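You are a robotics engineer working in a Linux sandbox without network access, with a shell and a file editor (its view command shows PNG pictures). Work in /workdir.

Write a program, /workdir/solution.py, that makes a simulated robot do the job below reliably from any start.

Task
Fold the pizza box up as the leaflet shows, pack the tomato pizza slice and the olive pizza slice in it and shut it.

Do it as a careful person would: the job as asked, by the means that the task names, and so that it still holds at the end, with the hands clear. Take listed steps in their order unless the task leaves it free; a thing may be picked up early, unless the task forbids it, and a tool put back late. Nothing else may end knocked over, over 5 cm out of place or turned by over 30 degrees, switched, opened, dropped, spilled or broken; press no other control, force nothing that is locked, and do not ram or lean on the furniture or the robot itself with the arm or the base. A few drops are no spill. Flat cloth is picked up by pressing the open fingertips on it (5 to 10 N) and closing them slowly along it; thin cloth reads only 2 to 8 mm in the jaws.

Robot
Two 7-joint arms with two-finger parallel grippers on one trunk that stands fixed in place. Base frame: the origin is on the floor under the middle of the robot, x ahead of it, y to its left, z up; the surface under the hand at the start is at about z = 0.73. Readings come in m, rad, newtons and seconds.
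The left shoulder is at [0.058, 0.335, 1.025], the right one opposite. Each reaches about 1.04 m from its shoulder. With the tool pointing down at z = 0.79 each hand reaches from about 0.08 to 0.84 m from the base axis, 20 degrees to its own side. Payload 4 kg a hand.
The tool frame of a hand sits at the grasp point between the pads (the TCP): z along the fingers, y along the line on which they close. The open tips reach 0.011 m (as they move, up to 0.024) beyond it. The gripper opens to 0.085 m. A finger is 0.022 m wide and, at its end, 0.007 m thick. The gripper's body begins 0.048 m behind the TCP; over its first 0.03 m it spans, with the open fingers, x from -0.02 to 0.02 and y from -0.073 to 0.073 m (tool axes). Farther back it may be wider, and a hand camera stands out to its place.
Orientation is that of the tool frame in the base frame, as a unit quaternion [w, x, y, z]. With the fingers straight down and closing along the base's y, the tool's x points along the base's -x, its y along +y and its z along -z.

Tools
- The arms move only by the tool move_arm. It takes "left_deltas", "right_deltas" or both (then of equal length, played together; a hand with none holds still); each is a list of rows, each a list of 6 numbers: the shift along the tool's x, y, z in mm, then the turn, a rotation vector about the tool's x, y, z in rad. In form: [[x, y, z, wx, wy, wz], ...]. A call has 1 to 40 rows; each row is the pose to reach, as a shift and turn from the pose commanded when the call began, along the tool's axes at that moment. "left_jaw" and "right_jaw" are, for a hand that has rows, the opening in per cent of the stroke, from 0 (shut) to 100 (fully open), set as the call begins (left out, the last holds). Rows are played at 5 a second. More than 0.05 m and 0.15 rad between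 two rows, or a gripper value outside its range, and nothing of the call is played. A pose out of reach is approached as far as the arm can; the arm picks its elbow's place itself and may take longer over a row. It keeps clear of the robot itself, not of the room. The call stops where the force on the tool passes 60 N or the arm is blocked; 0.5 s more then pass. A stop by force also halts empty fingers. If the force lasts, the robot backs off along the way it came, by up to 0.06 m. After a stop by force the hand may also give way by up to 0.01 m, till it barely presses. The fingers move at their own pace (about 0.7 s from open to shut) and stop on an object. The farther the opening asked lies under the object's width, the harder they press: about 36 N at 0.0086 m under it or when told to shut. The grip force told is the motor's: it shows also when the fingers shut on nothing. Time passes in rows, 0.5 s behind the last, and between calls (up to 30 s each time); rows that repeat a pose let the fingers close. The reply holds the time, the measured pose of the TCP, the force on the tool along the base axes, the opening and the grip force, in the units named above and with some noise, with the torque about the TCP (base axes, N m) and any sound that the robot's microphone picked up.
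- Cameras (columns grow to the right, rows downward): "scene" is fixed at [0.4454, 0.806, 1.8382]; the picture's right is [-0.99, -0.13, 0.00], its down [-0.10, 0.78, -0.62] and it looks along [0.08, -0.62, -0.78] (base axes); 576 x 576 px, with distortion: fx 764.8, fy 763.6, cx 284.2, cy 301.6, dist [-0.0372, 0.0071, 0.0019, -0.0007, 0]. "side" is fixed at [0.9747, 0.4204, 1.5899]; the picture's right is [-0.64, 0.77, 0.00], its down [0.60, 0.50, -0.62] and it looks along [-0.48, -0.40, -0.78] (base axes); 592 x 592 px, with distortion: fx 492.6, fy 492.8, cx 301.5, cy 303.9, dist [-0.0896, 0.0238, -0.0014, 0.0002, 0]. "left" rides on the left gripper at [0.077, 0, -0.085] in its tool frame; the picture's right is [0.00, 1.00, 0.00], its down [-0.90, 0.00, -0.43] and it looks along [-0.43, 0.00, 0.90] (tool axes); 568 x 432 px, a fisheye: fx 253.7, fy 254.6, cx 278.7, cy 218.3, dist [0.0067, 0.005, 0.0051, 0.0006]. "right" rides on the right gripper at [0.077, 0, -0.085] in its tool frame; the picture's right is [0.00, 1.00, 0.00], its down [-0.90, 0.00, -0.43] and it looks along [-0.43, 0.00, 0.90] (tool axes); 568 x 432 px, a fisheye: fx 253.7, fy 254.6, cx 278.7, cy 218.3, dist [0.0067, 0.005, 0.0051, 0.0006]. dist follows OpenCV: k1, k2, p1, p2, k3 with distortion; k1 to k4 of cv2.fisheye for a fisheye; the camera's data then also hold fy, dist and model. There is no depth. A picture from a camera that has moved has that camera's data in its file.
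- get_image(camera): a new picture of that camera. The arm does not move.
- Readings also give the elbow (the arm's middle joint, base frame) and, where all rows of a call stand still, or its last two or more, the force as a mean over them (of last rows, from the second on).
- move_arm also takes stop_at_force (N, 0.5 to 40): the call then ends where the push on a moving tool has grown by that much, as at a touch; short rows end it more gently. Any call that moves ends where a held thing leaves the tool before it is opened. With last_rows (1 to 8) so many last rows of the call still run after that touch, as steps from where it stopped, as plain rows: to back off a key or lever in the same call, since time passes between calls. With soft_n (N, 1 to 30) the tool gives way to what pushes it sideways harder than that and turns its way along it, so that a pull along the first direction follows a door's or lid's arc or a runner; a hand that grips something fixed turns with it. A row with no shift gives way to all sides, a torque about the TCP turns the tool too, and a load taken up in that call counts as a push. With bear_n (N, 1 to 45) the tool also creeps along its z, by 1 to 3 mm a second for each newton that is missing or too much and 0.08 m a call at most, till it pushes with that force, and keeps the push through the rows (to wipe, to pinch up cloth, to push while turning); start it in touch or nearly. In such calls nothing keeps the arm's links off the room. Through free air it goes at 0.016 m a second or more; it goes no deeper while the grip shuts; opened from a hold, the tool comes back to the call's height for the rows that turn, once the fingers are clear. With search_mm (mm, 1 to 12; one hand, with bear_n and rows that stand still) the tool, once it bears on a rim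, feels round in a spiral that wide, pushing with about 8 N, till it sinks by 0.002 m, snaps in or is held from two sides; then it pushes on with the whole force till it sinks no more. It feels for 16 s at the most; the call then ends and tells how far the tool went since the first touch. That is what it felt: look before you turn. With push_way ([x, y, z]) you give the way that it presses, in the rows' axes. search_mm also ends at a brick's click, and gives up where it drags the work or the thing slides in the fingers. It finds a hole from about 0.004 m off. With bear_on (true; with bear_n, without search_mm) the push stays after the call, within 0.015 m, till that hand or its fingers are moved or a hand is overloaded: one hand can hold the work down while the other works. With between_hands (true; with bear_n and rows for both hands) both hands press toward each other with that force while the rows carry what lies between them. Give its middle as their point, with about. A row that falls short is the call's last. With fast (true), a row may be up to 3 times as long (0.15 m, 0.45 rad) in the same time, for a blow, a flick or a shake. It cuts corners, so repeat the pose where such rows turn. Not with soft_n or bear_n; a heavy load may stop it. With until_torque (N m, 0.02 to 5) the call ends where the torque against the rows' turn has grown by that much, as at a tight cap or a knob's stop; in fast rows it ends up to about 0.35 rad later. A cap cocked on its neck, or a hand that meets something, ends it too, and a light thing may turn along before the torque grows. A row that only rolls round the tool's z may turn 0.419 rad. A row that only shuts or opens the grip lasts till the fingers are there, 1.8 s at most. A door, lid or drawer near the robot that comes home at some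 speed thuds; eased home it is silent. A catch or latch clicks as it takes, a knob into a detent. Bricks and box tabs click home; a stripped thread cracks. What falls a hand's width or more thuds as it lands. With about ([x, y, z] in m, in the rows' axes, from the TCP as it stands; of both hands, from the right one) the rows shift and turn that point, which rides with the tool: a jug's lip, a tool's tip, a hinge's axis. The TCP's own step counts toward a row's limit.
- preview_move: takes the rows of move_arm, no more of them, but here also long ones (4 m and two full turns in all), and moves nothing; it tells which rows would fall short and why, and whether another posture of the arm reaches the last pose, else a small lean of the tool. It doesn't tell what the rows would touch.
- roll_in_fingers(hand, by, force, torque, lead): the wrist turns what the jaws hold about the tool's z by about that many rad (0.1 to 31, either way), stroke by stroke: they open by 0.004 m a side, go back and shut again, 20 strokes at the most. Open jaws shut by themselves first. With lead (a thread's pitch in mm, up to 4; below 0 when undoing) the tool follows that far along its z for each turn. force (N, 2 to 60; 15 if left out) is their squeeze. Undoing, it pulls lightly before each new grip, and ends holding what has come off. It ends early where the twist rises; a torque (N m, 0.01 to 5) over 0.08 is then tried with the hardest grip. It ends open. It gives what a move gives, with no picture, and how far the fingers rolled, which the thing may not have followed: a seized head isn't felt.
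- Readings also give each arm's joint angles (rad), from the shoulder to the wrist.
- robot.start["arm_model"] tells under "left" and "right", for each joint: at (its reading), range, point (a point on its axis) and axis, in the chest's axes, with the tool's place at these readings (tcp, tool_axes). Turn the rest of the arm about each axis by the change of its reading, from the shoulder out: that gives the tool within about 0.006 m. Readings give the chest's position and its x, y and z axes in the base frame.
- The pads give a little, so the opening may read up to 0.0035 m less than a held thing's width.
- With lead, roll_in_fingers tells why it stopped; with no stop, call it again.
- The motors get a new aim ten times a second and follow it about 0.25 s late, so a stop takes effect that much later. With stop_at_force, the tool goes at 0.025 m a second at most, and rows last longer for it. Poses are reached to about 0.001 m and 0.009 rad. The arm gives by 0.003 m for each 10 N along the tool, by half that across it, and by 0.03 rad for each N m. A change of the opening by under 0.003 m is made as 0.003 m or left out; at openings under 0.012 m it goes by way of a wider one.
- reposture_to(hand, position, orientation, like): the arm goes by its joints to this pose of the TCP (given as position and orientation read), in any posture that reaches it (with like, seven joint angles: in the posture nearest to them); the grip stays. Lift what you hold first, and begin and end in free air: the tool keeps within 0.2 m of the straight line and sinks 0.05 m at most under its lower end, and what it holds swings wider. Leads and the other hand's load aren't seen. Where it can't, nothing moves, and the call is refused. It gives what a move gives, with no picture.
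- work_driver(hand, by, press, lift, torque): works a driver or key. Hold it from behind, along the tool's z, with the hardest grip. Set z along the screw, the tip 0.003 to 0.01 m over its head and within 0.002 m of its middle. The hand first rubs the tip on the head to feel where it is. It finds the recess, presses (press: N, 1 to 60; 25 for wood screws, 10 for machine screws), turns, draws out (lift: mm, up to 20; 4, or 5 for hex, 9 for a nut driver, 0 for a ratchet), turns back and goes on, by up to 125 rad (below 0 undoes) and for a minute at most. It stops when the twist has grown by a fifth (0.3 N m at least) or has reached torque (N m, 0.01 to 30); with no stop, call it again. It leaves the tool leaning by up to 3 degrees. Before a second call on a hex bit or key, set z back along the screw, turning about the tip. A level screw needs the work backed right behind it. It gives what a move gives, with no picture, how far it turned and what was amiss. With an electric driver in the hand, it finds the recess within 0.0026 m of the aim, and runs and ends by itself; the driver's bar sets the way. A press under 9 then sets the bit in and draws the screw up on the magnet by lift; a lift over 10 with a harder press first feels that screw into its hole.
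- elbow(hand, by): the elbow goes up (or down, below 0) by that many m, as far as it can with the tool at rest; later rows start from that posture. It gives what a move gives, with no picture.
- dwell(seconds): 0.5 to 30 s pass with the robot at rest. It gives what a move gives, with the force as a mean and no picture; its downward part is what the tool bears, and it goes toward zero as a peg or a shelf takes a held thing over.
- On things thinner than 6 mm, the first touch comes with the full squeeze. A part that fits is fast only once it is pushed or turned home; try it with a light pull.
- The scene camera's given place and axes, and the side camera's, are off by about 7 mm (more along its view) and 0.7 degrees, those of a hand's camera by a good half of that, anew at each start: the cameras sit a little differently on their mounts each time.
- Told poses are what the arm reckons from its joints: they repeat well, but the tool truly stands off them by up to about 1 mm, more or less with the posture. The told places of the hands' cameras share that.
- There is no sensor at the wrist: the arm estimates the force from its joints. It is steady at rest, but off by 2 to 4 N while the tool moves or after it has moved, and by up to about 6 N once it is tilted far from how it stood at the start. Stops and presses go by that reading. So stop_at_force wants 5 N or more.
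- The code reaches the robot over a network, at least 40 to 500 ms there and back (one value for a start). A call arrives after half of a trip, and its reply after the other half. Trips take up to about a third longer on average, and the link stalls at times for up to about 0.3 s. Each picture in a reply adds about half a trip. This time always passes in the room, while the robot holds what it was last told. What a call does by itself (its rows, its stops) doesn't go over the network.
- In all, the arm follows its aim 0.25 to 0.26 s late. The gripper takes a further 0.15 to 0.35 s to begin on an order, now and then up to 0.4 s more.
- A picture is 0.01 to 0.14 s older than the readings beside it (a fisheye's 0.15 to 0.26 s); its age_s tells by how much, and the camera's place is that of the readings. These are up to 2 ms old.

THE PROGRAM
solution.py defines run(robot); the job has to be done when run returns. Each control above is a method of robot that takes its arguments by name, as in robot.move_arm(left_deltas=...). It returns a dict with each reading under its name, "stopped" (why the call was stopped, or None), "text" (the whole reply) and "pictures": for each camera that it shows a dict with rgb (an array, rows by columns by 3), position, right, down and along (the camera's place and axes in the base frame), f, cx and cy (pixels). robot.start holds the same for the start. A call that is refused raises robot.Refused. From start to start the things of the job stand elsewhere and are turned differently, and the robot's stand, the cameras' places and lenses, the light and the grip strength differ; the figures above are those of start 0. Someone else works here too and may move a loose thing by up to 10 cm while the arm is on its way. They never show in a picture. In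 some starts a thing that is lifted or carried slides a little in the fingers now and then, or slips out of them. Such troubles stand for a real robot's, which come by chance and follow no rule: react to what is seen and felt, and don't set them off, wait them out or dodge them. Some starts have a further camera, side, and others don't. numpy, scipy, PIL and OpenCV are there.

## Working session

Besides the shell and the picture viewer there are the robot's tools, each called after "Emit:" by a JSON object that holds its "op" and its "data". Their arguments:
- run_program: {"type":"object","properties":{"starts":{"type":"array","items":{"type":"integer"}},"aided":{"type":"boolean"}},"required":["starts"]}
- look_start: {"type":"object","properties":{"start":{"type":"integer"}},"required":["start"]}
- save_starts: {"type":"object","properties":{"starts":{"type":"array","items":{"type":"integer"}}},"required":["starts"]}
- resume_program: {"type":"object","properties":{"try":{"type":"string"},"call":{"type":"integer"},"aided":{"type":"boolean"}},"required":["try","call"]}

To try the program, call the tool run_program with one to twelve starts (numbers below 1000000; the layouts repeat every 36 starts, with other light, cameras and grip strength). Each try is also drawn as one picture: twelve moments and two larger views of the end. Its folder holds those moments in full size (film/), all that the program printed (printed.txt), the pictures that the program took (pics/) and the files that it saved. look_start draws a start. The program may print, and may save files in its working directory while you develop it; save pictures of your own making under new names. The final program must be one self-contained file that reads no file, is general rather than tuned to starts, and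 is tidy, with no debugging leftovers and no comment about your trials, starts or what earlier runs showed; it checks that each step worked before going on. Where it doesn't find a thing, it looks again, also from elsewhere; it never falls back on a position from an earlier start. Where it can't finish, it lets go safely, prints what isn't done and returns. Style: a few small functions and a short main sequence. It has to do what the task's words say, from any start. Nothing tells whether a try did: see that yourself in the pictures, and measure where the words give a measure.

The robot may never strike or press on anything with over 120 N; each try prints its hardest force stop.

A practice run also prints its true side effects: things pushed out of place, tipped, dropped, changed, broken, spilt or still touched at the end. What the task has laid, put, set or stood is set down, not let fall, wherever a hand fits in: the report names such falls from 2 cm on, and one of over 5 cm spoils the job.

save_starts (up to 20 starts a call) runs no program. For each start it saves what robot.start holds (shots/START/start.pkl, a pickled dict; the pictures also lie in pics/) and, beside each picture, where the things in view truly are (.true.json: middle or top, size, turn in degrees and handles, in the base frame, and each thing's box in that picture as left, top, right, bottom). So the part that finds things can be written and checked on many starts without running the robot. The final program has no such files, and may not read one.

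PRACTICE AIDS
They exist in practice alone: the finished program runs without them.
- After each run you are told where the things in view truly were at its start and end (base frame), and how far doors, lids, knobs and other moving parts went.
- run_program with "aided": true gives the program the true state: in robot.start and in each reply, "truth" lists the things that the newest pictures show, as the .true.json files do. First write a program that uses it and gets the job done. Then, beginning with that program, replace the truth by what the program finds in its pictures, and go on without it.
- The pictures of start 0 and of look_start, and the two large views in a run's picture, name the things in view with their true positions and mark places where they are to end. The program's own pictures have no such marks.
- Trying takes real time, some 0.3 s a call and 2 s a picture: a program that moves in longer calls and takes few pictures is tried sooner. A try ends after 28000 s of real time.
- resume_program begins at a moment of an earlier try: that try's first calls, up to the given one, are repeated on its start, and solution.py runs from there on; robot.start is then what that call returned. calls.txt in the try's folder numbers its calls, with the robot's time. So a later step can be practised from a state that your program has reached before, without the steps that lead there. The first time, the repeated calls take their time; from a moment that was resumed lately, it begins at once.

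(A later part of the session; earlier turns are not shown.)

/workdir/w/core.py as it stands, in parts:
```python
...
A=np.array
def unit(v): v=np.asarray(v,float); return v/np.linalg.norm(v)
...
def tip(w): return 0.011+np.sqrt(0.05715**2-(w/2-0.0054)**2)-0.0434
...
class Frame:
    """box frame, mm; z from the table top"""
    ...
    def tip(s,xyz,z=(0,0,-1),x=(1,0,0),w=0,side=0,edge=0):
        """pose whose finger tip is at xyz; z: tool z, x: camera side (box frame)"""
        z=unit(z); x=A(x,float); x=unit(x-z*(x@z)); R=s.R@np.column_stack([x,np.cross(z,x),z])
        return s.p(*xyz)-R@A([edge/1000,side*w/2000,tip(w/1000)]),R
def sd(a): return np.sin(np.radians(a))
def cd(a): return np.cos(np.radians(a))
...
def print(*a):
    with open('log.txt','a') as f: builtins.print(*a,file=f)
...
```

```bash
cd /workdir; cat > w/kin.py <<'E'
class Arm:
    def __init__(s,model,chest):
        s.at=A(model['at']); s.rng=A(model['range']); s.pt=A(model['point'])+chest; s.ax=A([unit(a) for a in model['axis']])
        s.tcp=A(model['tcp'])+chest; s.R0=A(model['tool_axes']).T
    def fk(s,q):
        R=np.eye(3); t=np.zeros(3); P=[];W=[]
        for p,a,d in zip(s.pt,s.ax,q-s.at):
            P.append(R@p+t); W.append(R@a)
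            Q=Rot.from_rotvec(a*d).as_matrix(); t=t+R@(p-Q@p); R=R@Q
        return R@s.tcp+t,R@s.R0,A(P),A(W)
    def step(s,q,p,R,pull=None):
        p0,R0,P,W=s.fk(q)
        e=np.r_[p-p0,Rot.from_matrix(R@R0.T).as_rotvec()]
        J=np.vstack([np.cross(W,p0-P).T,W.T]); Ji=J.T@np.linalg.inv(J@J.T+1e-4*np.eye(6))
        dq=Ji@e
        if pull is not None: dq+=(np.eye(7)-Ji@J)@pull
        return q+dq*min(1,0.3/max(abs(dq).max(),1e-9)),e
    def ik(s,p,R,q3=-0.5):
        """elbow-up posture with the third joint near q3"""
        q=s.at.copy(); q[2]=q3
        for it in range(60):
            if it<3:
                R0=s.fk(q); x=R0[1][:,0]; q[6]+=np.arctan2(np.cross(x,R[:,0])@R0[3][6],x@R[:,0])
            q,e=s.step(q,p,R,np.eye(7)[2]*(q3-q[2]))
            q[3]=max(q[3],0.05)
        if abs(q[4])>np.pi/2 and abs((q[4]+np.pi)%(2*np.pi)-np.pi)>2.2: q[4]+=np.pi; q[5]*=-1; q[6]+=np.pi
        q=(q+np.pi)%(2*np.pi)-np.pi
        return q,np.linalg.norm(e[:3]),min((q-s.rng[:,0]).min(),(s.rng[:,1]-q).min())
def hand_boxes(w):
    t=tip(w/1000)*1000; h=w/2; B=[]
    k=64+9*w/85; kz=-62-26*w/85
    for s in (1,-1):
        for x,y0,y1,z0,z1 in [(11,h,h+7,t-38,t),(11,h,h+12,t-40,t-7),(17,h,h+34,t-54,t-40)]+[(20,(h+34)*(1-u)+k*u-16,(h+34)*(1-u)+k*u,(t-47)*(1-u)+kz*u-7,(t-47)*(1-u)+kz*u+5) for u in (0.25,0.5,0.75,1)]:
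            B.append((-x,x,*sorted((s*y0,s*y1)),z0,z1))
    B+=[(-20,20,-42,42,-102,-48),(-38,38,-38,38,-160,-102),(-42,42,-42,42,-350,-160),(-56,-30,-20,20,-122,-84),(66,102,-18,18,-115,-84),(38,70,-6,6,-127,-105),(38,85,-45,45,-167,-139)]
    return A(B,float)
def hand_points(w,res=9):
    out=[]
    for b in hand_boxes(w):
        g=[np.linspace(b[2*i],b[2*i+1],int(np.ceil((b[2*i+1]-b[2*i])/res))+1) for i in range(3)]
        P=np.stack(np.meshgrid(*g),-1).reshape(-1,3)
        out.append(P[((P==b[::2])|(P==b[1::2])).any(1)])
    return np.vstack(out)/1000
_HP={}
def hp(pose,w):
    if w not in _HP: _HP[w]=hand_points(w,14)
    return _HP[w]@pose[1].T+pose[0]
def dist_to_hand(P,pose,w):
    L=(P-pose[0])@pose[1]*1000; B=hand_boxes(w)
    d=np.maximum(np.maximum(B[None,:,::2]-L[:,None],L[:,None]-B[None,:,1::2]),0)
    return np.sqrt((d*d).sum(2)).min()
def gap(a,wa,b,wb): return dist_to_hand(hp(a,wa),b,wb)
E
cat > w/off.py <<'E'
import pickle,sys
exec(open('/workdir/w/core.py').read().split('import builtins')[0]); exec(open('/workdir/w/kin.py').read())
S=pickle.load(open('/workdir/shots/4/start.pkl','rb'))
ARM={h:Arm(S['arm_model'][h],A(S['chest position'])) for h in ('left','right')}
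def lean(az,deg):
    "tool z for a hand leaning deg toward azimuth az (box frame)"
    return (-sd(deg)*cd(az),-sd(deg)*sd(az),-cd(deg))
def hdir(az): return (cd(az),sd(az),0)
E
python3 - <<'E'
exec(open('/workdir/w/off.py').read())
# check fk against logged readings
for h,q,p in [('right',[0.316, 1.297, -0.737, 0.503, 0.531, 1.709, 2.491],[0.6007, -0.0195, 0.8183]),('right',[-1.344, 1.534, -1.773, 2.262, 1.403, 1.703, 2.519],[0.3231, -0.4891, 0.786]),('left',[-0.787, 1.025, -1.97, 1.847, 0.927, 1.749, 1.909],[0.3995, 0.3016, 0.9996])]:
    r=ARM[h].fk(A(q)); print(r[0]-p,r[2][3])
import itertools
# holder search for the sides
for sg in (1,-1):
  res=[]
  for Y0,hx,hy,az,dg,cam in itertools.product((0,),(-15,-40),(0,-25),(-120,-90,-60,-30),(25,35,45),(0,45,90,135,180)):
    f=Frame([0.45,-0.2],180)
    H=f.tip((sg*hx,Y0+hy,3),lean(az,dg),hdir(cam))
    g=min(gap(H,0,f.tip((sg*x,Y0,z),x=(-1,0,0)),0) for x,z in ((150,0),(102,38),(80,30),(62,10)))
    L=(hp(H,0)-f.c)@f.R*1000
    wall=np.hypot(np.maximum(abs(abs(L[:,0])-91)-8,0),np.maximum(L[:,2]-53,0)).min()
    sweep=(np.hypot(L[:,0]-sg*91,L[:,2])-52).min()
    m=9
    if min(g,wall+5,sweep+5)<8: continue
    for c in ((0.35,-0.12),(0.5,-0.12),(0.35,-0.31),(0.5,-0.31)):
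        f=Frame(c,180); q,e,mm=ARM['left'].ik(*f.tip((sg*hx,Y0+hy,3),lean(az,dg),hdir(cam))); m=min(m,mm if e<0.002 else -1)
    res.append((round(g),round(wall),round(sweep),round(m,2),hx,hy,az,dg,cam))
  res=[r for r in res if r[3]>0.25]; res.sort(key=lambda r:-min(r[0],r[1]+10,r[2]+10))
  print(sg); [print(tuple(map(float,r))) for r in res[:12]]
E
```

```text
[-0.0005 -0.0006 -0.0004] [ 0.446  -0.2113  1.1428]
[ 0.0001 -0.0015 -0.0014] [ 0.1416 -0.7426  1.0466]
[ 0.0002 -0.0018  0.0001] [0.3015 0.5925 1.2482]
1
(23.0, 14.0, 30.0, 0.4, -15.0, -25.0, -90.0, 45.0, 180.0)
(23.0, 14.0, 48.0, 0.47, -40.0, -25.0, -90.0, 45.0, 180.0)
(17.0, 4.0, 44.0, 0.51, -15.0, -25.0, -120.0, 45.0, 180.0)
(8.0, 23.0, 58.0, 0.54, -40.0, -25.0, -90.0, 35.0, 180.0)
-1
(25.0, 23.0, 64.0, 0.45, -40.0, -25.0, -90.0, 25.0, 0.0)
(21.0, 14.0, 15.0, 0.32, -15.0, -25.0, -90.0, 45.0, 180.0)
(16.0, 20.0, 44.0, 0.45, -15.0, -25.0, -30.0, 25.0, 0.0)
(15.0, 6.0, 68.0, 0.36, -40.0, -25.0, -60.0, 25.0, 180.0)
(18.0, 4.0, 45.0, 0.34, -15.0, -25.0, -30.0, 35.0, 180.0)
(10.0, 4.0, 11.0, 0.32, -15.0, -25.0, -90.0, 45.0, 90.0)
(9.0, 20.0, 44.0, 0.55, -15.0, 0.0, -30.0, 25.0, 0.0)
(8.0, 15.0, 43.0, 0.31, -15.0, 0.0, -60.0, 35.0, 180.0)
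(8.0, 23.0, 64.0, 0.51, -40.0, 0.0, -90.0, 25.0, 0.0)
(8.0, 23.0, 35.0, 0.33, -40.0, -25.0, -90.0, 35.0, 180.0)
```

```bash
cd /workdir; ls; ls runs; cat w/core.py; cat w/e3.py
```

```text
pics
runs
shots
solution.py
start0
w
003_start0
004_start0
005_start4
006_start4
007_start4
008_start4
009_start4
010_start4
011_start4
012_start4
import numpy as np, cv2, json
from scipy.spatial.transform import Rotation as Rot
np.set_printoptions(suppress=True, precision=4, linewidth=200)
A=np.array
def unit(v): v=np.asarray(v,float); return v/np.linalg.norm(v)
def rot(axis,deg): return Rot.from_rotvec(unit(axis)*np.radians(deg)).as_matrix()
def tool(z,y):
    z=unit(z); y=np.asarray(y,float); y=unit(y-z*(y@z)); return np.column_stack([np.cross(y,z),y,z])
def tip(w): return 0.011+np.sqrt(0.05715**2-(w/2-0.0054)**2)-0.0434
class Bot:
    def __init__(s,robot):
        s.r=robot; s.last=robot.start; s.cmd={h:s.meas(h) for h in('left','right')}; s.T={}; s.note(robot.start); s.n=0
    def note(s,r):
        t=r.get('truth')
        if t:
            for x in (t['things'] if isinstance(t,dict) else t): s.T[x['name']]=x
    def meas(s,h):
        q=s.last[h+'_orientation']; return A(s.last[h+'_position']),Rot.from_quat([q[1],q[2],q[3],q[0]]).as_matrix()
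    def F(s,h): return A(s.last[h+'_contact_force'])
    def call(s,name,**kw):
        r=getattr(s.r,name)(**kw); s.n+=1
        if 't' in r and 'left_position' in r: s.last=r
        s.note(r); return r
    def move(s,v=0.2,w=0.6,hold=0,jaws={},log=True,opt={},**paths):
        paths={h:([p] if isinstance(p,tuple) else list(p)) for h,p in paths.items()}
        n=max(len(p) for p in paths.values())
        for p in paths.values(): p+= [p[-1]]*(n-len(p))
        seq={h:[] for h in paths}; prev={h:s.cmd[h] for h in paths}
        for i in range(n):
            d={h:(A(paths[h][i][0])-prev[h][0],Rot.from_matrix(prev[h][1].T@paths[h][i][1]).as_rotvec()) for h in paths}
            k=int(np.ceil(max(max(np.linalg.norm(a)/(v*0.2),np.linalg.norm(b)/(w*0.2),1) for a,b in d.values())-1e-6))
            for h in paths:
                seq[h]+=[(prev[h][0]+d[h][0]*(j+1)/k,prev[h][1]@Rot.from_rotvec(d[h][1]*(j+1)/k).as_matrix()) for j in range(k)]
                prev[h]=(A(paths[h][i][0]),paths[h][i][1])
        for h in paths: seq[h]+=[seq[h][-1]]*hold
        N=len(next(iter(seq.values())))
        for a in range(0,N,40):
            kw=dict(opt)
            for h in paths:
                p0,R0=s.cmd[h]
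                kw[h+'_deltas']=[[*(R0.T@(p-p0)*1000),*Rot.from_matrix(R0.T@R).as_rotvec()] for p,R in seq[h][a:a+40]]
                if h in jaws: kw[h+'_jaw']=float(jaws[h])/0.85
            r=s.call('move_arm',**kw); bad=False
            for h in paths:
                want=seq[h][a:a+40][-1]; m=s.meas(h)
                e=np.linalg.norm(m[0]-want[0]); ea=Rot.from_matrix(m[1].T@want[1]).magnitude()
                off=r['stopped'] or e>0.008 or ea>0.06 or 'bear_n' in opt or 'soft_n' in opt
                s.cmd[h]=m if off else want
                bad=bad or r['stopped'] or e>0.008 or ea>0.06
                if log: print(s.n,'t%.0f'%r['t'],h,m[0],'err',np.round((m[0]-want[0])*1000,1),'%.3f'%ea,'F',s.F(h),'w',r[h+'_gripper_width'],(r['stopped'] or '')[:90],[l for l in r['text'].split('\n') if not l.startswith(('stopped','t:','left_','right_','chest','left joints','right joints'))] or '')
            if bad: return False
        return True
    def pic(s,c): return s.call('get_image',camera=c)['pictures'][c]
    def angles(s):
        print('   ANG',{n[10:]:t['now'] for n,t in s.T.items() if 'now' in t and abs(t['now'])>0.5},'box',s.T['pizza box']['centre'],s.T['pizza box']['yaw'],s.T['pizza box']['tilt'])
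DOWN=np.diag([-1.,1,-1])
class Frame:
    """box frame, mm; z from the table top"""
    def __init__(s,c,yaw,z0=0.73): s.c=A([c[0],c[1],z0]); s.R=rot([0,0,1],yaw)
    def p(s,x,y,z): return s.c+s.R@A([x,y,z])/1000
    def tip(s,xyz,z=(0,0,-1),x=(1,0,0),w=0,side=0,edge=0):
        """pose whose finger tip is at xyz; z: tool z, x: camera side (box frame)"""
        z=unit(z); x=A(x,float); x=unit(x-z*(x@z)); R=s.R@np.column_stack([x,np.cross(z,x),z])
        return s.p(*xyz)-R@A([edge/1000,side*w/2000,tip(w/1000)]),R
def sd(a): return np.sin(np.radians(a))
def cd(a): return np.cos(np.radians(a))
import builtins
def print(*a):
    with open('log.txt','a') as f: builtins.print(*a,file=f)
def hold(b,f,h,xy,z,x,n=15,w=0):
    b.move(**{h:f.tip((*xy,30),z,x,w)},jaws={h:w},log=False,hold=2)
    b.move(**{h:f.tip((*xy,9),z,x,w)},log=False)
    b.move(**{h:b.cmd[h]},hold=4,opt=dict(bear_n=n,bear_on=True,push_way=list(b.cmd[h][1].T@A([0,0,-1.]))))
def run(robot):
    b=Bot(robot)
    b.pic('scene')
    t=b.T['pizza box']; f=Frame(t['centre'],179.6)
    hz=(sd(25),0,-cd(25))
    b.move(left=f.tip((-65,-25,40),hz,(1,0,0),85),right=f.tip((150,-15,60)),jaws={'left':85,'right':0},log=False)
    hold(b,f,'left',(-65,-15),hz,(1,0,0),35,85)
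    now=lambda:b.T['pizza box right side']['now']
    Y=-15
    def edge():
        return np.mean([ (f.R.T@(A(t['centre'])-f.c))[0]*1000-x for n,x in (('pizza box',0),('pizza box left side',-117.1),('pizza box front wall',0),('pizza box back wall',0),('pizza box inner wall',0),('pizza box wall top',0),('pizza box left back ear',-116.6),('pizza box left front ear',-116.7)) for t in [b.T[n]]])+143
    P=lambda x,z,t=0:f.tip((x,Y,z),(-sd(t),0,-cd(t)),(1,0,0),edge=-11)
    def stroke(dep,top,v,k=0,z0=-1.5,back=True):
        e=edge(); h=e-52; s=now()
        b.move(right=[P(e+5,5),P(e+4,z0),P(e-dep,z0)],v=0.02,log=False); f1=b.F('right')
        arc=lambda a:P(h+52*cd(a)-dep*min(1,max(0.2,(40-a)/20)),52*sd(a),k*max(0,a-3))
        b.move(right=[arc(a) for a in np.arange(4,top+.1,4)],v=v,log=False); a1=now(); f2=b.F('right')
        if back:
            p,R=b.cmd['right']
            if a1>3: b.move(right=[arc(a) for a in np.arange(top-4,3,-4)]+[P(e-dep,2.5)] if top<=12 else [P(h+52*cd(top)+4,52*sd(top)-3,k*(top-3))],v=0.02,log=False)
            b.move(right=P(e+5,2.5 if top<=12 else 10),v=0.01 if top<=12 else 0.05,log=False)
        print('dep',dep,'top',top,'v',v,'k',k,'F',f1,f2,'ang',s,a1,now(),'e %.1f'%e)
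        return a1
    def flat(): b.move(right=[P(150,40),P(115,40),P(115,0)],log=False,hold=1); b.move(right=[P(115,25),P(150,25)],log=False); print('flat',now())
    for k in (0,1):
        for dep in (6,8):
            stroke(dep,20,0.02,k); flat()
    for k in (0,1):
        stroke(6,4,0.02); stroke(6,20,0.02,k); flat()
    for top in (28,36,44):
        stroke(6,4,0.02); stroke(6,top,0.02,0.5)
    h=edge()-52
    b.move(right=P(h+54,8),log=False)
    for a in (60,75,90,105,120,135,150):
        x=h+(15/np.tan(np.radians(a))+1.5 if a<=90 else 52*cd(a)+1)
        b.move(right=P(x,8 if a==60 else 15),v=0.03,hold=3,log=False); a1=now(); F=b.F('right')
        b.move(right=P(h+45,8),v=0.05,log=False); print(a,a1,'->',now(),F)
        if a in (90,135): b.pic('scene')
    for k in range(2): b.call('dwell',seconds=15); b.angles()
```

```bash
cd /workdir; cat w/kin.py; cat w/off.py; cat w/lib.py; ls w
```

```text
class Arm:
    def __init__(s,model,chest):
        s.at=A(model['at']); s.rng=A(model['range']); s.pt=A(model['point'])+chest; s.ax=A([unit(a) for a in model['axis']])
        s.tcp=A(model['tcp'])+chest; s.R0=A(model['tool_axes']).T
    def fk(s,q):
        R=np.eye(3); t=np.zeros(3); P=[];W=[]
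        for p,a,d in zip(s.pt,s.ax,q-s.at):
            P.append(R@p+t); W.append(R@a)
            Q=Rot.from_rotvec(a*d).as_matrix(); t=t+R@(p-Q@p); R=R@Q
        return R@s.tcp+t,R@s.R0,A(P),A(W)
    def step(s,q,p,R,pull=None):
        p0,R0,P,W=s.fk(q)
        e=np.r_[p-p0,Rot.from_matrix(R@R0.T).as_rotvec()]
        J=np.vstack([np.cross(W,p0-P).T,W.T]); Ji=J.T@np.linalg.inv(J@J.T+1e-4*np.eye(6))
        dq=Ji@e
        if pull is not None: dq+=(np.eye(7)-Ji@J)@pull
        return q+dq*min(1,0.3/max(abs(dq).max(),1e-9)),e
    def ik(s,p,R,q3=-0.5):
        """elbow-up posture with the third joint near q3"""
        q=s.at.copy(); q[2]=q3
        for it in range(60):
            if it<3:
                R0=s.fk(q); x=R0[1][:,0]; q[6]+=np.arctan2(np.cross(x,R[:,0])@R0[3][6],x@R[:,0])
            q,e=s.step(q,p,R,np.eye(7)[2]*(q3-q[2]))
            q[3]=max(q[3],0.05)
        if abs(q[4])>np.pi/2 and abs((q[4]+np.pi)%(2*np.pi)-np.pi)>2.2: q[4]+=np.pi; q[5]*=-1; q[6]+=np.pi
        q=(q+np.pi)%(2*np.pi)-np.pi
        return q,np.linalg.norm(e[:3]),min((q-s.rng[:,0]).min(),(s.rng[:,1]-q).min())
def hand_boxes(w):
    t=tip(w/1000)*1000; h=w/2; B=[]
    k=64+9*w/85; kz=-62-26*w/85
    for s in (1,-1):
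        for x,y0,y1,z0,z1 in [(11,h,h+7,t-38,t),(11,h,h+12,t-40,t-7),(17,h,h+34,t-54,t-40)]+[(20,(h+34)*(1-u)+k*u-16,(h+34)*(1-u)+k*u,(t-47)*(1-u)+kz*u-7,(t-47)*(1-u)+kz*u+5) for u in (0.25,0.5,0.75,1)]:
            B.append((-x,x,*sorted((s*y0,s*y1)),z0,z1))
    B+=[(-20,20,-42,42,-102,-48),(-38,38,-38,38,-160,-102),(-42,42,-42,42,-350,-160),(-56,-30,-20,20,-122,-84),(66,102,-18,18,-115,-84),(38,70,-6,6,-127,-105),(38,85,-45,45,-167,-139)]
    return A(B,float)
def hand_points(w,res=9):
    out=[]
    for b in hand_boxes(w):
        g=[np.linspace(b[2*i],b[2*i+1],int(np.ceil((b[2*i+1]-b[2*i])/res))+1) for i in range(3)]
        P=np.stack(np.meshgrid(*g),-1).reshape(-1,3)
        out.append(P[((P==b[::2])|(P==b[1::2])).any(1)])
    return np.vstack(out)/1000
_HP={}
def hp(pose,w):
    if w not in _HP: _HP[w]=hand_points(w,14)
    return _HP[w]@pose[1].T+pose[0]
def dist_to_hand(P,pose,w):
    L=(P-pose[0])@pose[1]*1000; B=hand_boxes(w)
    d=np.maximum(np.maximum(B[None,:,::2]-L[:,None],L[:,None]-B[None,:,1::2]),0)
    return np.sqrt((d*d).sum(2)).min()
def gap(a,wa,b,wb): return dist_to_hand(hp(a,wa),b,wb)
import pickle,sys
exec(open('/workdir/w/core.py').read().split('import builtins')[0]); exec(open('/workdir/w/kin.py').read())
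S=pickle.load(open('/workdir/shots/4/start.pkl','rb'))
ARM={h:Arm(S['arm_model'][h],A(S['chest position'])) for h in ('left','right')}
def lean(az,deg):
    "tool z for a hand leaning deg toward azimuth az (box frame)"
    return (-sd(deg)*cd(az),-sd(deg)*sd(az),-cd(deg))
def hdir(az): return (cd(az),sd(az),0)
import json,pickle,glob,numpy as np,cv2
def loadpic(path):
    c=json.load(open(path.replace('.png','.json')))
    c={k:(np.array(v) if isinstance(v,list) else v) for k,v in c.items()}
    c['rgb']=cv2.imread(path)[:,:,::-1].copy()
    return c
def project(c,P):
    P=np.asarray(P,float)-c['position']
    x,y,z=P@c['right'],P@c['down'],P@c['along']
    d=c.get('dist',np.zeros(5))
    if c.get('model')=='fisheye':
        r=np.hypot(x,y)+1e-12; th=np.arctan2(r,z); t2=th*th
        s=th*(1+t2*(d[0]+t2*(d[1]+t2*(d[2]+t2*d[3]))))/r
        u,v=x*s,y*s
    else:
        a,b=x/z,y/z; r2=a*a+b*b; k=1+r2*(d[0]+r2*(d[1]+r2*d[4]))
        u=a*k+2*d[2]*a*b+d[3]*(r2+2*a*a); v=b*k+d[2]*(r2+2*b*b)+2*d[3]*a*b
    return np.stack([c['f']*u+c['cx'],c.get('fy',c['f'])*v+c['cy']],-1)
def ortho(c,o,ex,ey,w,h,res):
    u,v=np.meshgrid((np.arange(int(w/res))+.5)*res-w/2,(np.arange(int(h/res))+.5)*res-h/2)
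    P=np.array(o)+u[...,None]*np.array(ex)+v[...,None]*np.array(ey)
    m=project(c,P).astype(np.float32)
    return cv2.remap(c['rgb'],m[...,0],m[...,1],cv2.INTER_CUBIC)
def save(p,im,gain=1.0):
    cv2.imwrite(p,np.clip(im[:,:,::-1].astype(float)*gain,0,255).astype(np.uint8))
a.png
core.py
e1.py
e2.py
e3.py
kin.py
lib.py
m_scene_0.png
m_scene_1.png
m_scene_2.png
m_side_0.png
m_side_1.png
m_side_2.png
mont.py
off.py
summ.py
```

View /workdir/start0/pics/000_side.png

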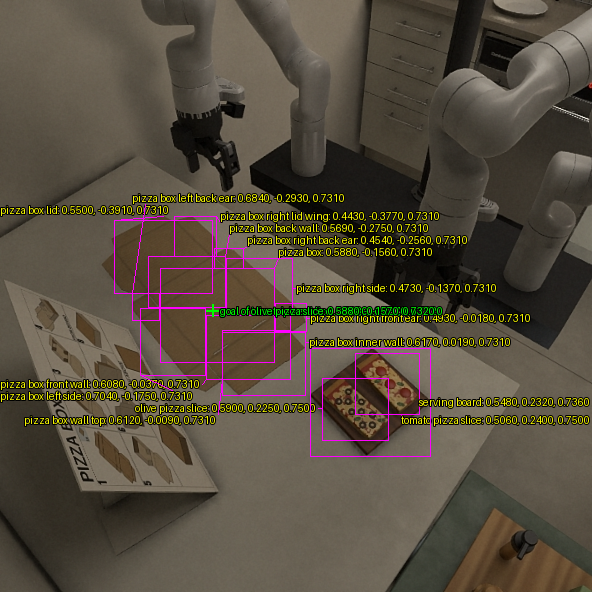

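```bash
cd /workdir; ls shots/4 shots/4/pics pics; python3 -c "
import json
t=json.load(open('shots/4/pics/'+[f for f in __import__('os').listdir('shots/4/pics') if 'scene' in f and 'true' in f][0]))
for x in (t['things'] if isinstance(t,dict) else t): print({k:v for k,v in x.items() if k not in ('box',)})
"; nproc; free -g
```

```text
pics:

shots/4:
pics
start.pkl

shots/4/pics:
000_left.json
000_left.png
000_left.true.json
000_right.json
000_right.png
000_right.true.json
000_scene.json
000_scene.png
000_scene.true.json
000_side.json
000_side.png
000_side.true.json
{'name': 'pizza box', 'centre': [0.367, -0.083, 0.731], 'size': [0.182, 0.189, 0.002], 'yaw': 180.0, 'tilt': 0, 'foot_top_z': [0.73, 0.732]}
{'name': 'tomato pizza slice', 'centre': [0.317, 0.289, 0.75], 'size': [0.125, 0.054, 0.016], 'yaw': 62.0, 'tilt': 0, 'foot_top_z': [0.742, 0.758]}
{'name': 'pizza box inside', 'top': [0.367, -0.084, 0.732], 'size': [0.156, 0.156], 'yaw': 180.0}
{'name': 'olive pizza slice', 'centre': [0.394, 0.251, 0.75], 'size': [0.125, 0.054, 0.016], 'yaw': 67.0, 'tilt': 0, 'foot_top_z': [0.742, 0.758]}
{'name': 'serving board', 'centre': [0.355, 0.27, 0.736], 'size': [0.17, 0.16, 0.012], 'yaw': -26.0, 'tilt': 0, 'foot_top_z': [0.73, 0.742]}
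{'name': 'bottle pump', 'centre': [0.501, 0.57, 0.796], 'size': [0.052, 0.032, 0.112], 'yaw': 0.0, 'tilt': 1, 'foot_top_z': [0.739, 0.852]}
{'name': 'pizza box left side', 'centre': [0.484, -0.084, 0.731], 'moves': 'turns', 'axis': [-0.01, -1.0, 0.0], 'pivot': [0.458, -0.084, 0.731], 'now': 0.0, 'shut_open': [90.0, 0.0]}
{'name': 'pizza box left front ear', 'centre': [0.485, 0.038, 0.731], 'handles': [[0.475, 0.06, 0.731]], 'moves': 'turns', 'axis': [1.0, -0.01, 0.0], 'pivot': [0.486, 0.008, 0.731], 'now': -0.0, 'shut_open': [90.0, 0.0]}
{'name': 'pizza box left back ear', 'centre': [0.483, -0.204, 0.731], 'handles': [[0.472, -0.225, 0.731]], 'moves': 'turns', 'axis': [-1.0, 0.01, 0.0], 'pivot': [0.484, -0.176, 0.731], 'now': 0.0, 'shut_open': [90.0, 0.0]}
{'name': 'pizza box front wall', 'centre': [0.368, 0.038, 0.731], 'moves': 'turns', 'axis': [1.0, -0.01, 0.0], 'pivot': [0.368, 0.012, 0.731], 'now': -0.0, 'shut_open': [90.0, 0.0]}
{'name': 'pizza box back wall', 'centre': [0.366, -0.204, 0.731], 'moves': 'turns', 'axis': [-1.0, 0.01, 0.0], 'pivot': [0.367, -0.178, 0.731], 'now': -0.0, 'shut_open': [90.0, 0.0]}
{'name': 'pizza box leaflet', 'centre': [0.732, -0.117, 0.863], 'size': [0.42, 0.193, 0.265], 'yaw': -72.0, 'tilt': 0, 'foot_top_z': [0.73, 0.995]}
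{'name': 'pizza box wall top', 'centre': [0.368, 0.066, 0.731], 'moves': 'turns', 'axis': [1.0, -0.01, 0.0], 'pivot': [0.368, 0.064, 0.731], 'now': -0.0, 'shut_open': [90.0, 0.0]}
{'name': 'pizza box inner wall', 'centre': [0.369, 0.094, 0.731], 'handles': [[0.369, 0.112, 0.731]], 'moves': 'turns', 'axis': [1.0, -0.01, 0.0], 'pivot': [0.369, 0.068, 0.731], 'now': -0.0, 'shut_open': [90.0, 0.0]}
{'name': 'pizza box right side', 'centre': [0.25, -0.082, 0.731], 'moves': 'turns', 'axis': [0.01, 1.0, 0.0], 'pivot': [0.276, -0.082, 0.731], 'now': 0.0, 'shut_open': [90.0, 0.0]}
{'name': 'palm brush', 'centre': [0.58, 0.575, 0.774], 'size': [0.049, 0.049, 0.068], 'yaw': 90.0, 'tilt': 0, 'foot_top_z': [0.74, 0.808]}
2
               total        used        free      shared  buff/cache   available
Mem:               3           0           3           0           0           3
Swap:              0           0           0
```

```bash
cd /workdir; ls runs/003_start0 runs/003_start0/pics runs/004_start0 runs/004_start0/pics; ls runs/012_start4 runs/012_start4/film; cat runs/012_start4/log.txt | tail -30
```

```text
runs/003_start0:
calls.txt
film
film.png
pics
printed.txt
solution.py

runs/003_start0/pics:
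000_left.json
000_left.png
000_right.json
000_right.png
000_scene.json
000_scene.png
000_side.json
000_side.png
003_right.json
003_right.png
006_right.json
006_right.png
008_right.json
008_right.png
010_right.json
010_right.png
013_right.json
013_right.png
015_right.json
015_right.png
017_right.json
017_right.png
020_right.json
020_right.png
023_right.json
023_right.png
024_scene.json
024_scene.png
025_side.json
025_side.png

runs/004_start0:
calls.txt
film
film.png
pics
printed.txt
solution.py

runs/004_start0/pics:
000_left.json
000_left.png
000_right.json
000_right.png
000_scene.json
000_scene.png
000_side.json
000_side.png
004_right.json
004_right.png
006_right.json
006_right.png
008_right.json
008_right.png
011_right.json
011_right.png
013_right.json
013_right.png
016_right.json
016_right.png
018_right.json
018_right.png
020_right.json
020_right.png
runs/012_start4:
calls.txt
film
film.png
log.txt
pics
printed.txt
solution.py

runs/012_start4/film:
00_0s.png
01_13s.png
02_31s.png
03_42s.png
04_58s.png
05_75s.png
06_92s.png
07_112s.png
08_133s.png
09_144s.png
10_163s.png
11_202s.png
5 t9 left [ 0.4366 -0.0697  0.7452] err [-0.2 -1.2 -3.8] 0.006 F [-7.4  7.4 34.4] w 0.0856  
dep 6 top 20 v 0.02 k 0 F [-10.3   0.4   6. ] [-0.9  2.6  2.9] ang -0.0 0.4 0.4 e 142.7
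flat 0.3
dep 8 top 20 v 0.02 k 0 F [-13.8   0.8   8.2] [-12.7  -0.4   0.8] ang 0.3 20.3 4.3 e 140.6
flat 3.8
dep 6 top 20 v 0.02 k 1 F [-12.9   1.    6.4] [-8.6 -2.6 -0.7] ang 3.8 24.1 6.8 e 138.7
flat 5.2
dep 8 top 20 v 0.02 k 1 F [-13.7   1.6   5. ] [-7.4 -1.4 -0.4] ang 5.2 26.2 8.3 e 138.1
flat 6.1
dep 6 top 4 v 0.02 k 0 F [-12.2   2.3   5.2] [-10.9   1.2   1.3] ang 6.1 10.2 9.0 e 136.7
dep 6 top 20 v 0.02 k 0 F [-11.2   2.    4.9] [-5.1  0.9  1.1] ang 9.0 29.7 10.7 e 136.7
flat 7.0
dep 6 top 4 v 0.02 k 0 F [-11.7   2.1   5. ] [-8.6 -0.1  0.6] ang 7.0 11.5 9.9 e 136.7
dep 6 top 20 v 0.02 k 1 F [-11.2  -0.7   5.6] [-4.6  0.3 -0.8] ang 9.9 29.4 10.8 e 136.4
flat 7.0
dep 6 top 4 v 0.02 k 0 F [-11.9   1.3   3.9] [-10.9   2.   -0.4] ang 7.0 11.5 10.0 e 136.4
dep 6 top 28 v 0.02 k 0.5 F [-10.9   3.    3.7] [-3.1  0.4 -2.2] ang 10.0 32.9 12.0 e 136.1
dep 6 top 4 v 0.02 k 0 F [-11.7   2.6   4.3] [-9.9  2.3  0.1] ang 12.0 16.8 13.6 e 136.1
dep 6 top 36 v 0.02 k 0.5 F [-10.6   0.5   3.9] [-1.1 -2.   2. ] ang 13.6 12.5 12.5 e 136.1
dep 6 top 4 v 0.02 k 0 F [-11.7   0.8   6.3] [-9.4  1.4  2. ] ang 12.5 17.2 14.7 e 136.1
dep 6 top 44 v 0.02 k 0.5 F [-9.9  1.4  4. ] [-5.6 -0.4 -0.5] ang 14.7 45.1 18.2 e 136.1
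60 19.9 -> 17.6 [-33.5   0.   11.4]
75 69.8 -> 34.5 [-2.9 -1.   1.2]
90 76.7 -> 38.6 [-3.6  0.7  2.5]
105 93.8 -> 47.0 [-8.9  1.2  2.6]
120 132.7 -> 69.2 [-6.5  0.1  1.5]
135 139.3 -> 75.6 [-9.   0.6  4.7]
150 146.6 -> 81.5 [-11.9  -2.2   5.9]
   ANG {'left side': 0.8, 'left front ear': 0.9, 'right side': 81.5, 'right front ear': -6.0, 'right back ear': -5.9} box [0.388, -0.089, 0.731] -179.0 0
   ANG {'left side': 0.8, 'left front ear': 0.9, 'right side': 81.4, 'right front ear': -6.0, 'right back ear': -5.9} box [0.387, -0.089, 0.731] -179.0 0
```

```bash
cd /workdir; cat > w/leaf.py <<'E'
import sys; sys.path.insert(0,'w')
from lib import *
import glob
ims=[cv2.imread(f) for f in sorted(glob.glob('runs/004_start0/pics/0*_right.png'))[1:]]
ims=[cv2.resize(i,(426,324)) for i in ims]
while len(ims)%4: ims.append(ims[0]*0)
M=np.vstack([np.hstack(ims[i:i+4]) for i in range(0,len(ims),4)])
cv2.imwrite('w/a.png',np.clip(M*1.6,0,255).astype(np.uint8))
E
python3 w/leaf.py
```

```text
(no output)
```

View /workdir/w/a.png

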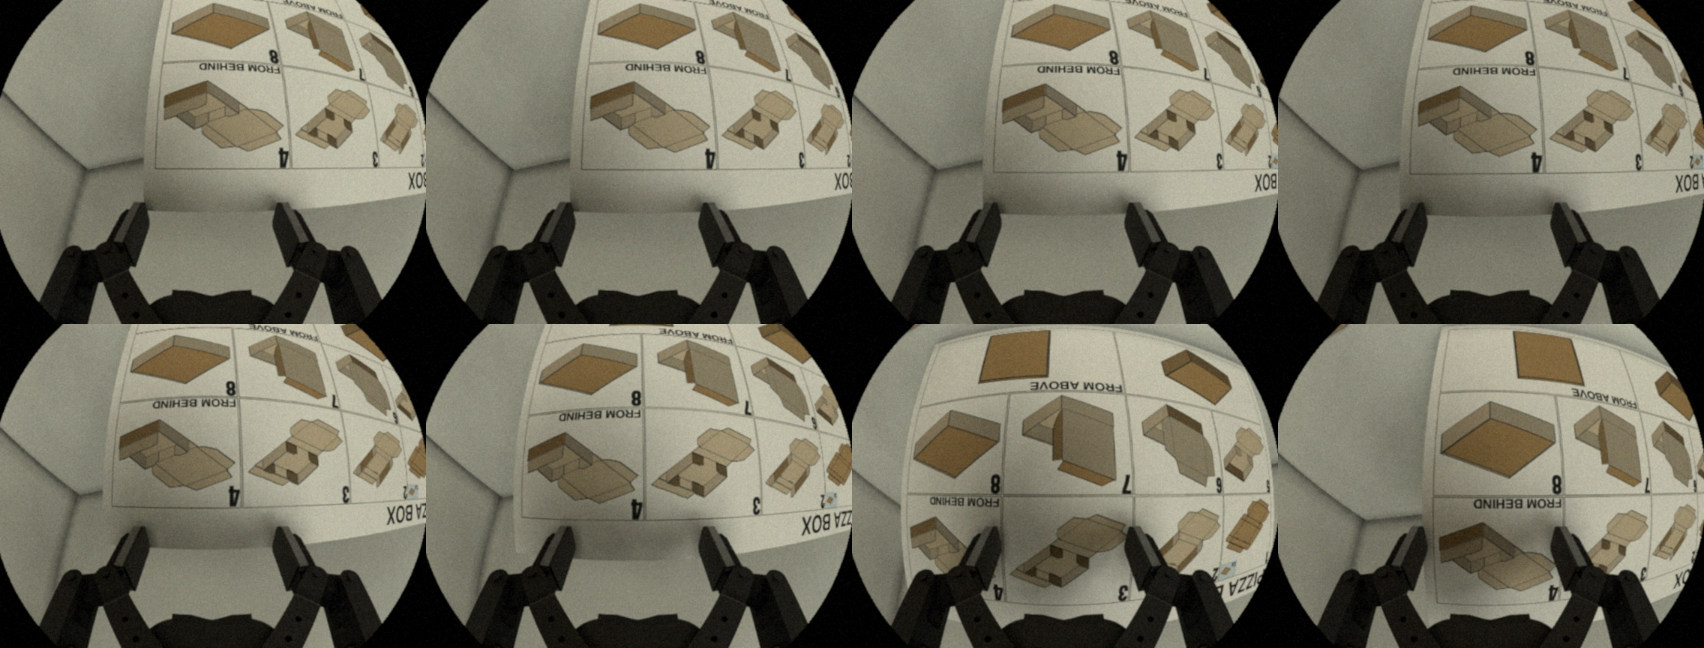

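```bash
cd /workdir; cat > w/leaf.py <<'E'
import sys; sys.path.insert(0,'w')
from lib import *
import glob
ims=[cv2.imread(f)[::-1,::-1] for f in sorted(glob.glob('runs/003_start0/pics/0*_right.png'))[1:]]
while len(ims)%3: ims.append(ims[0]*0)
M=np.vstack([np.hstack(ims[i:i+3]) for i in range(0,len(ims),3)])
cv2.imwrite('w/a.png',np.clip(M*1.6,0,255).astype(np.uint8))
E
python3 w/leaf.py
```

```text
(no output)
```

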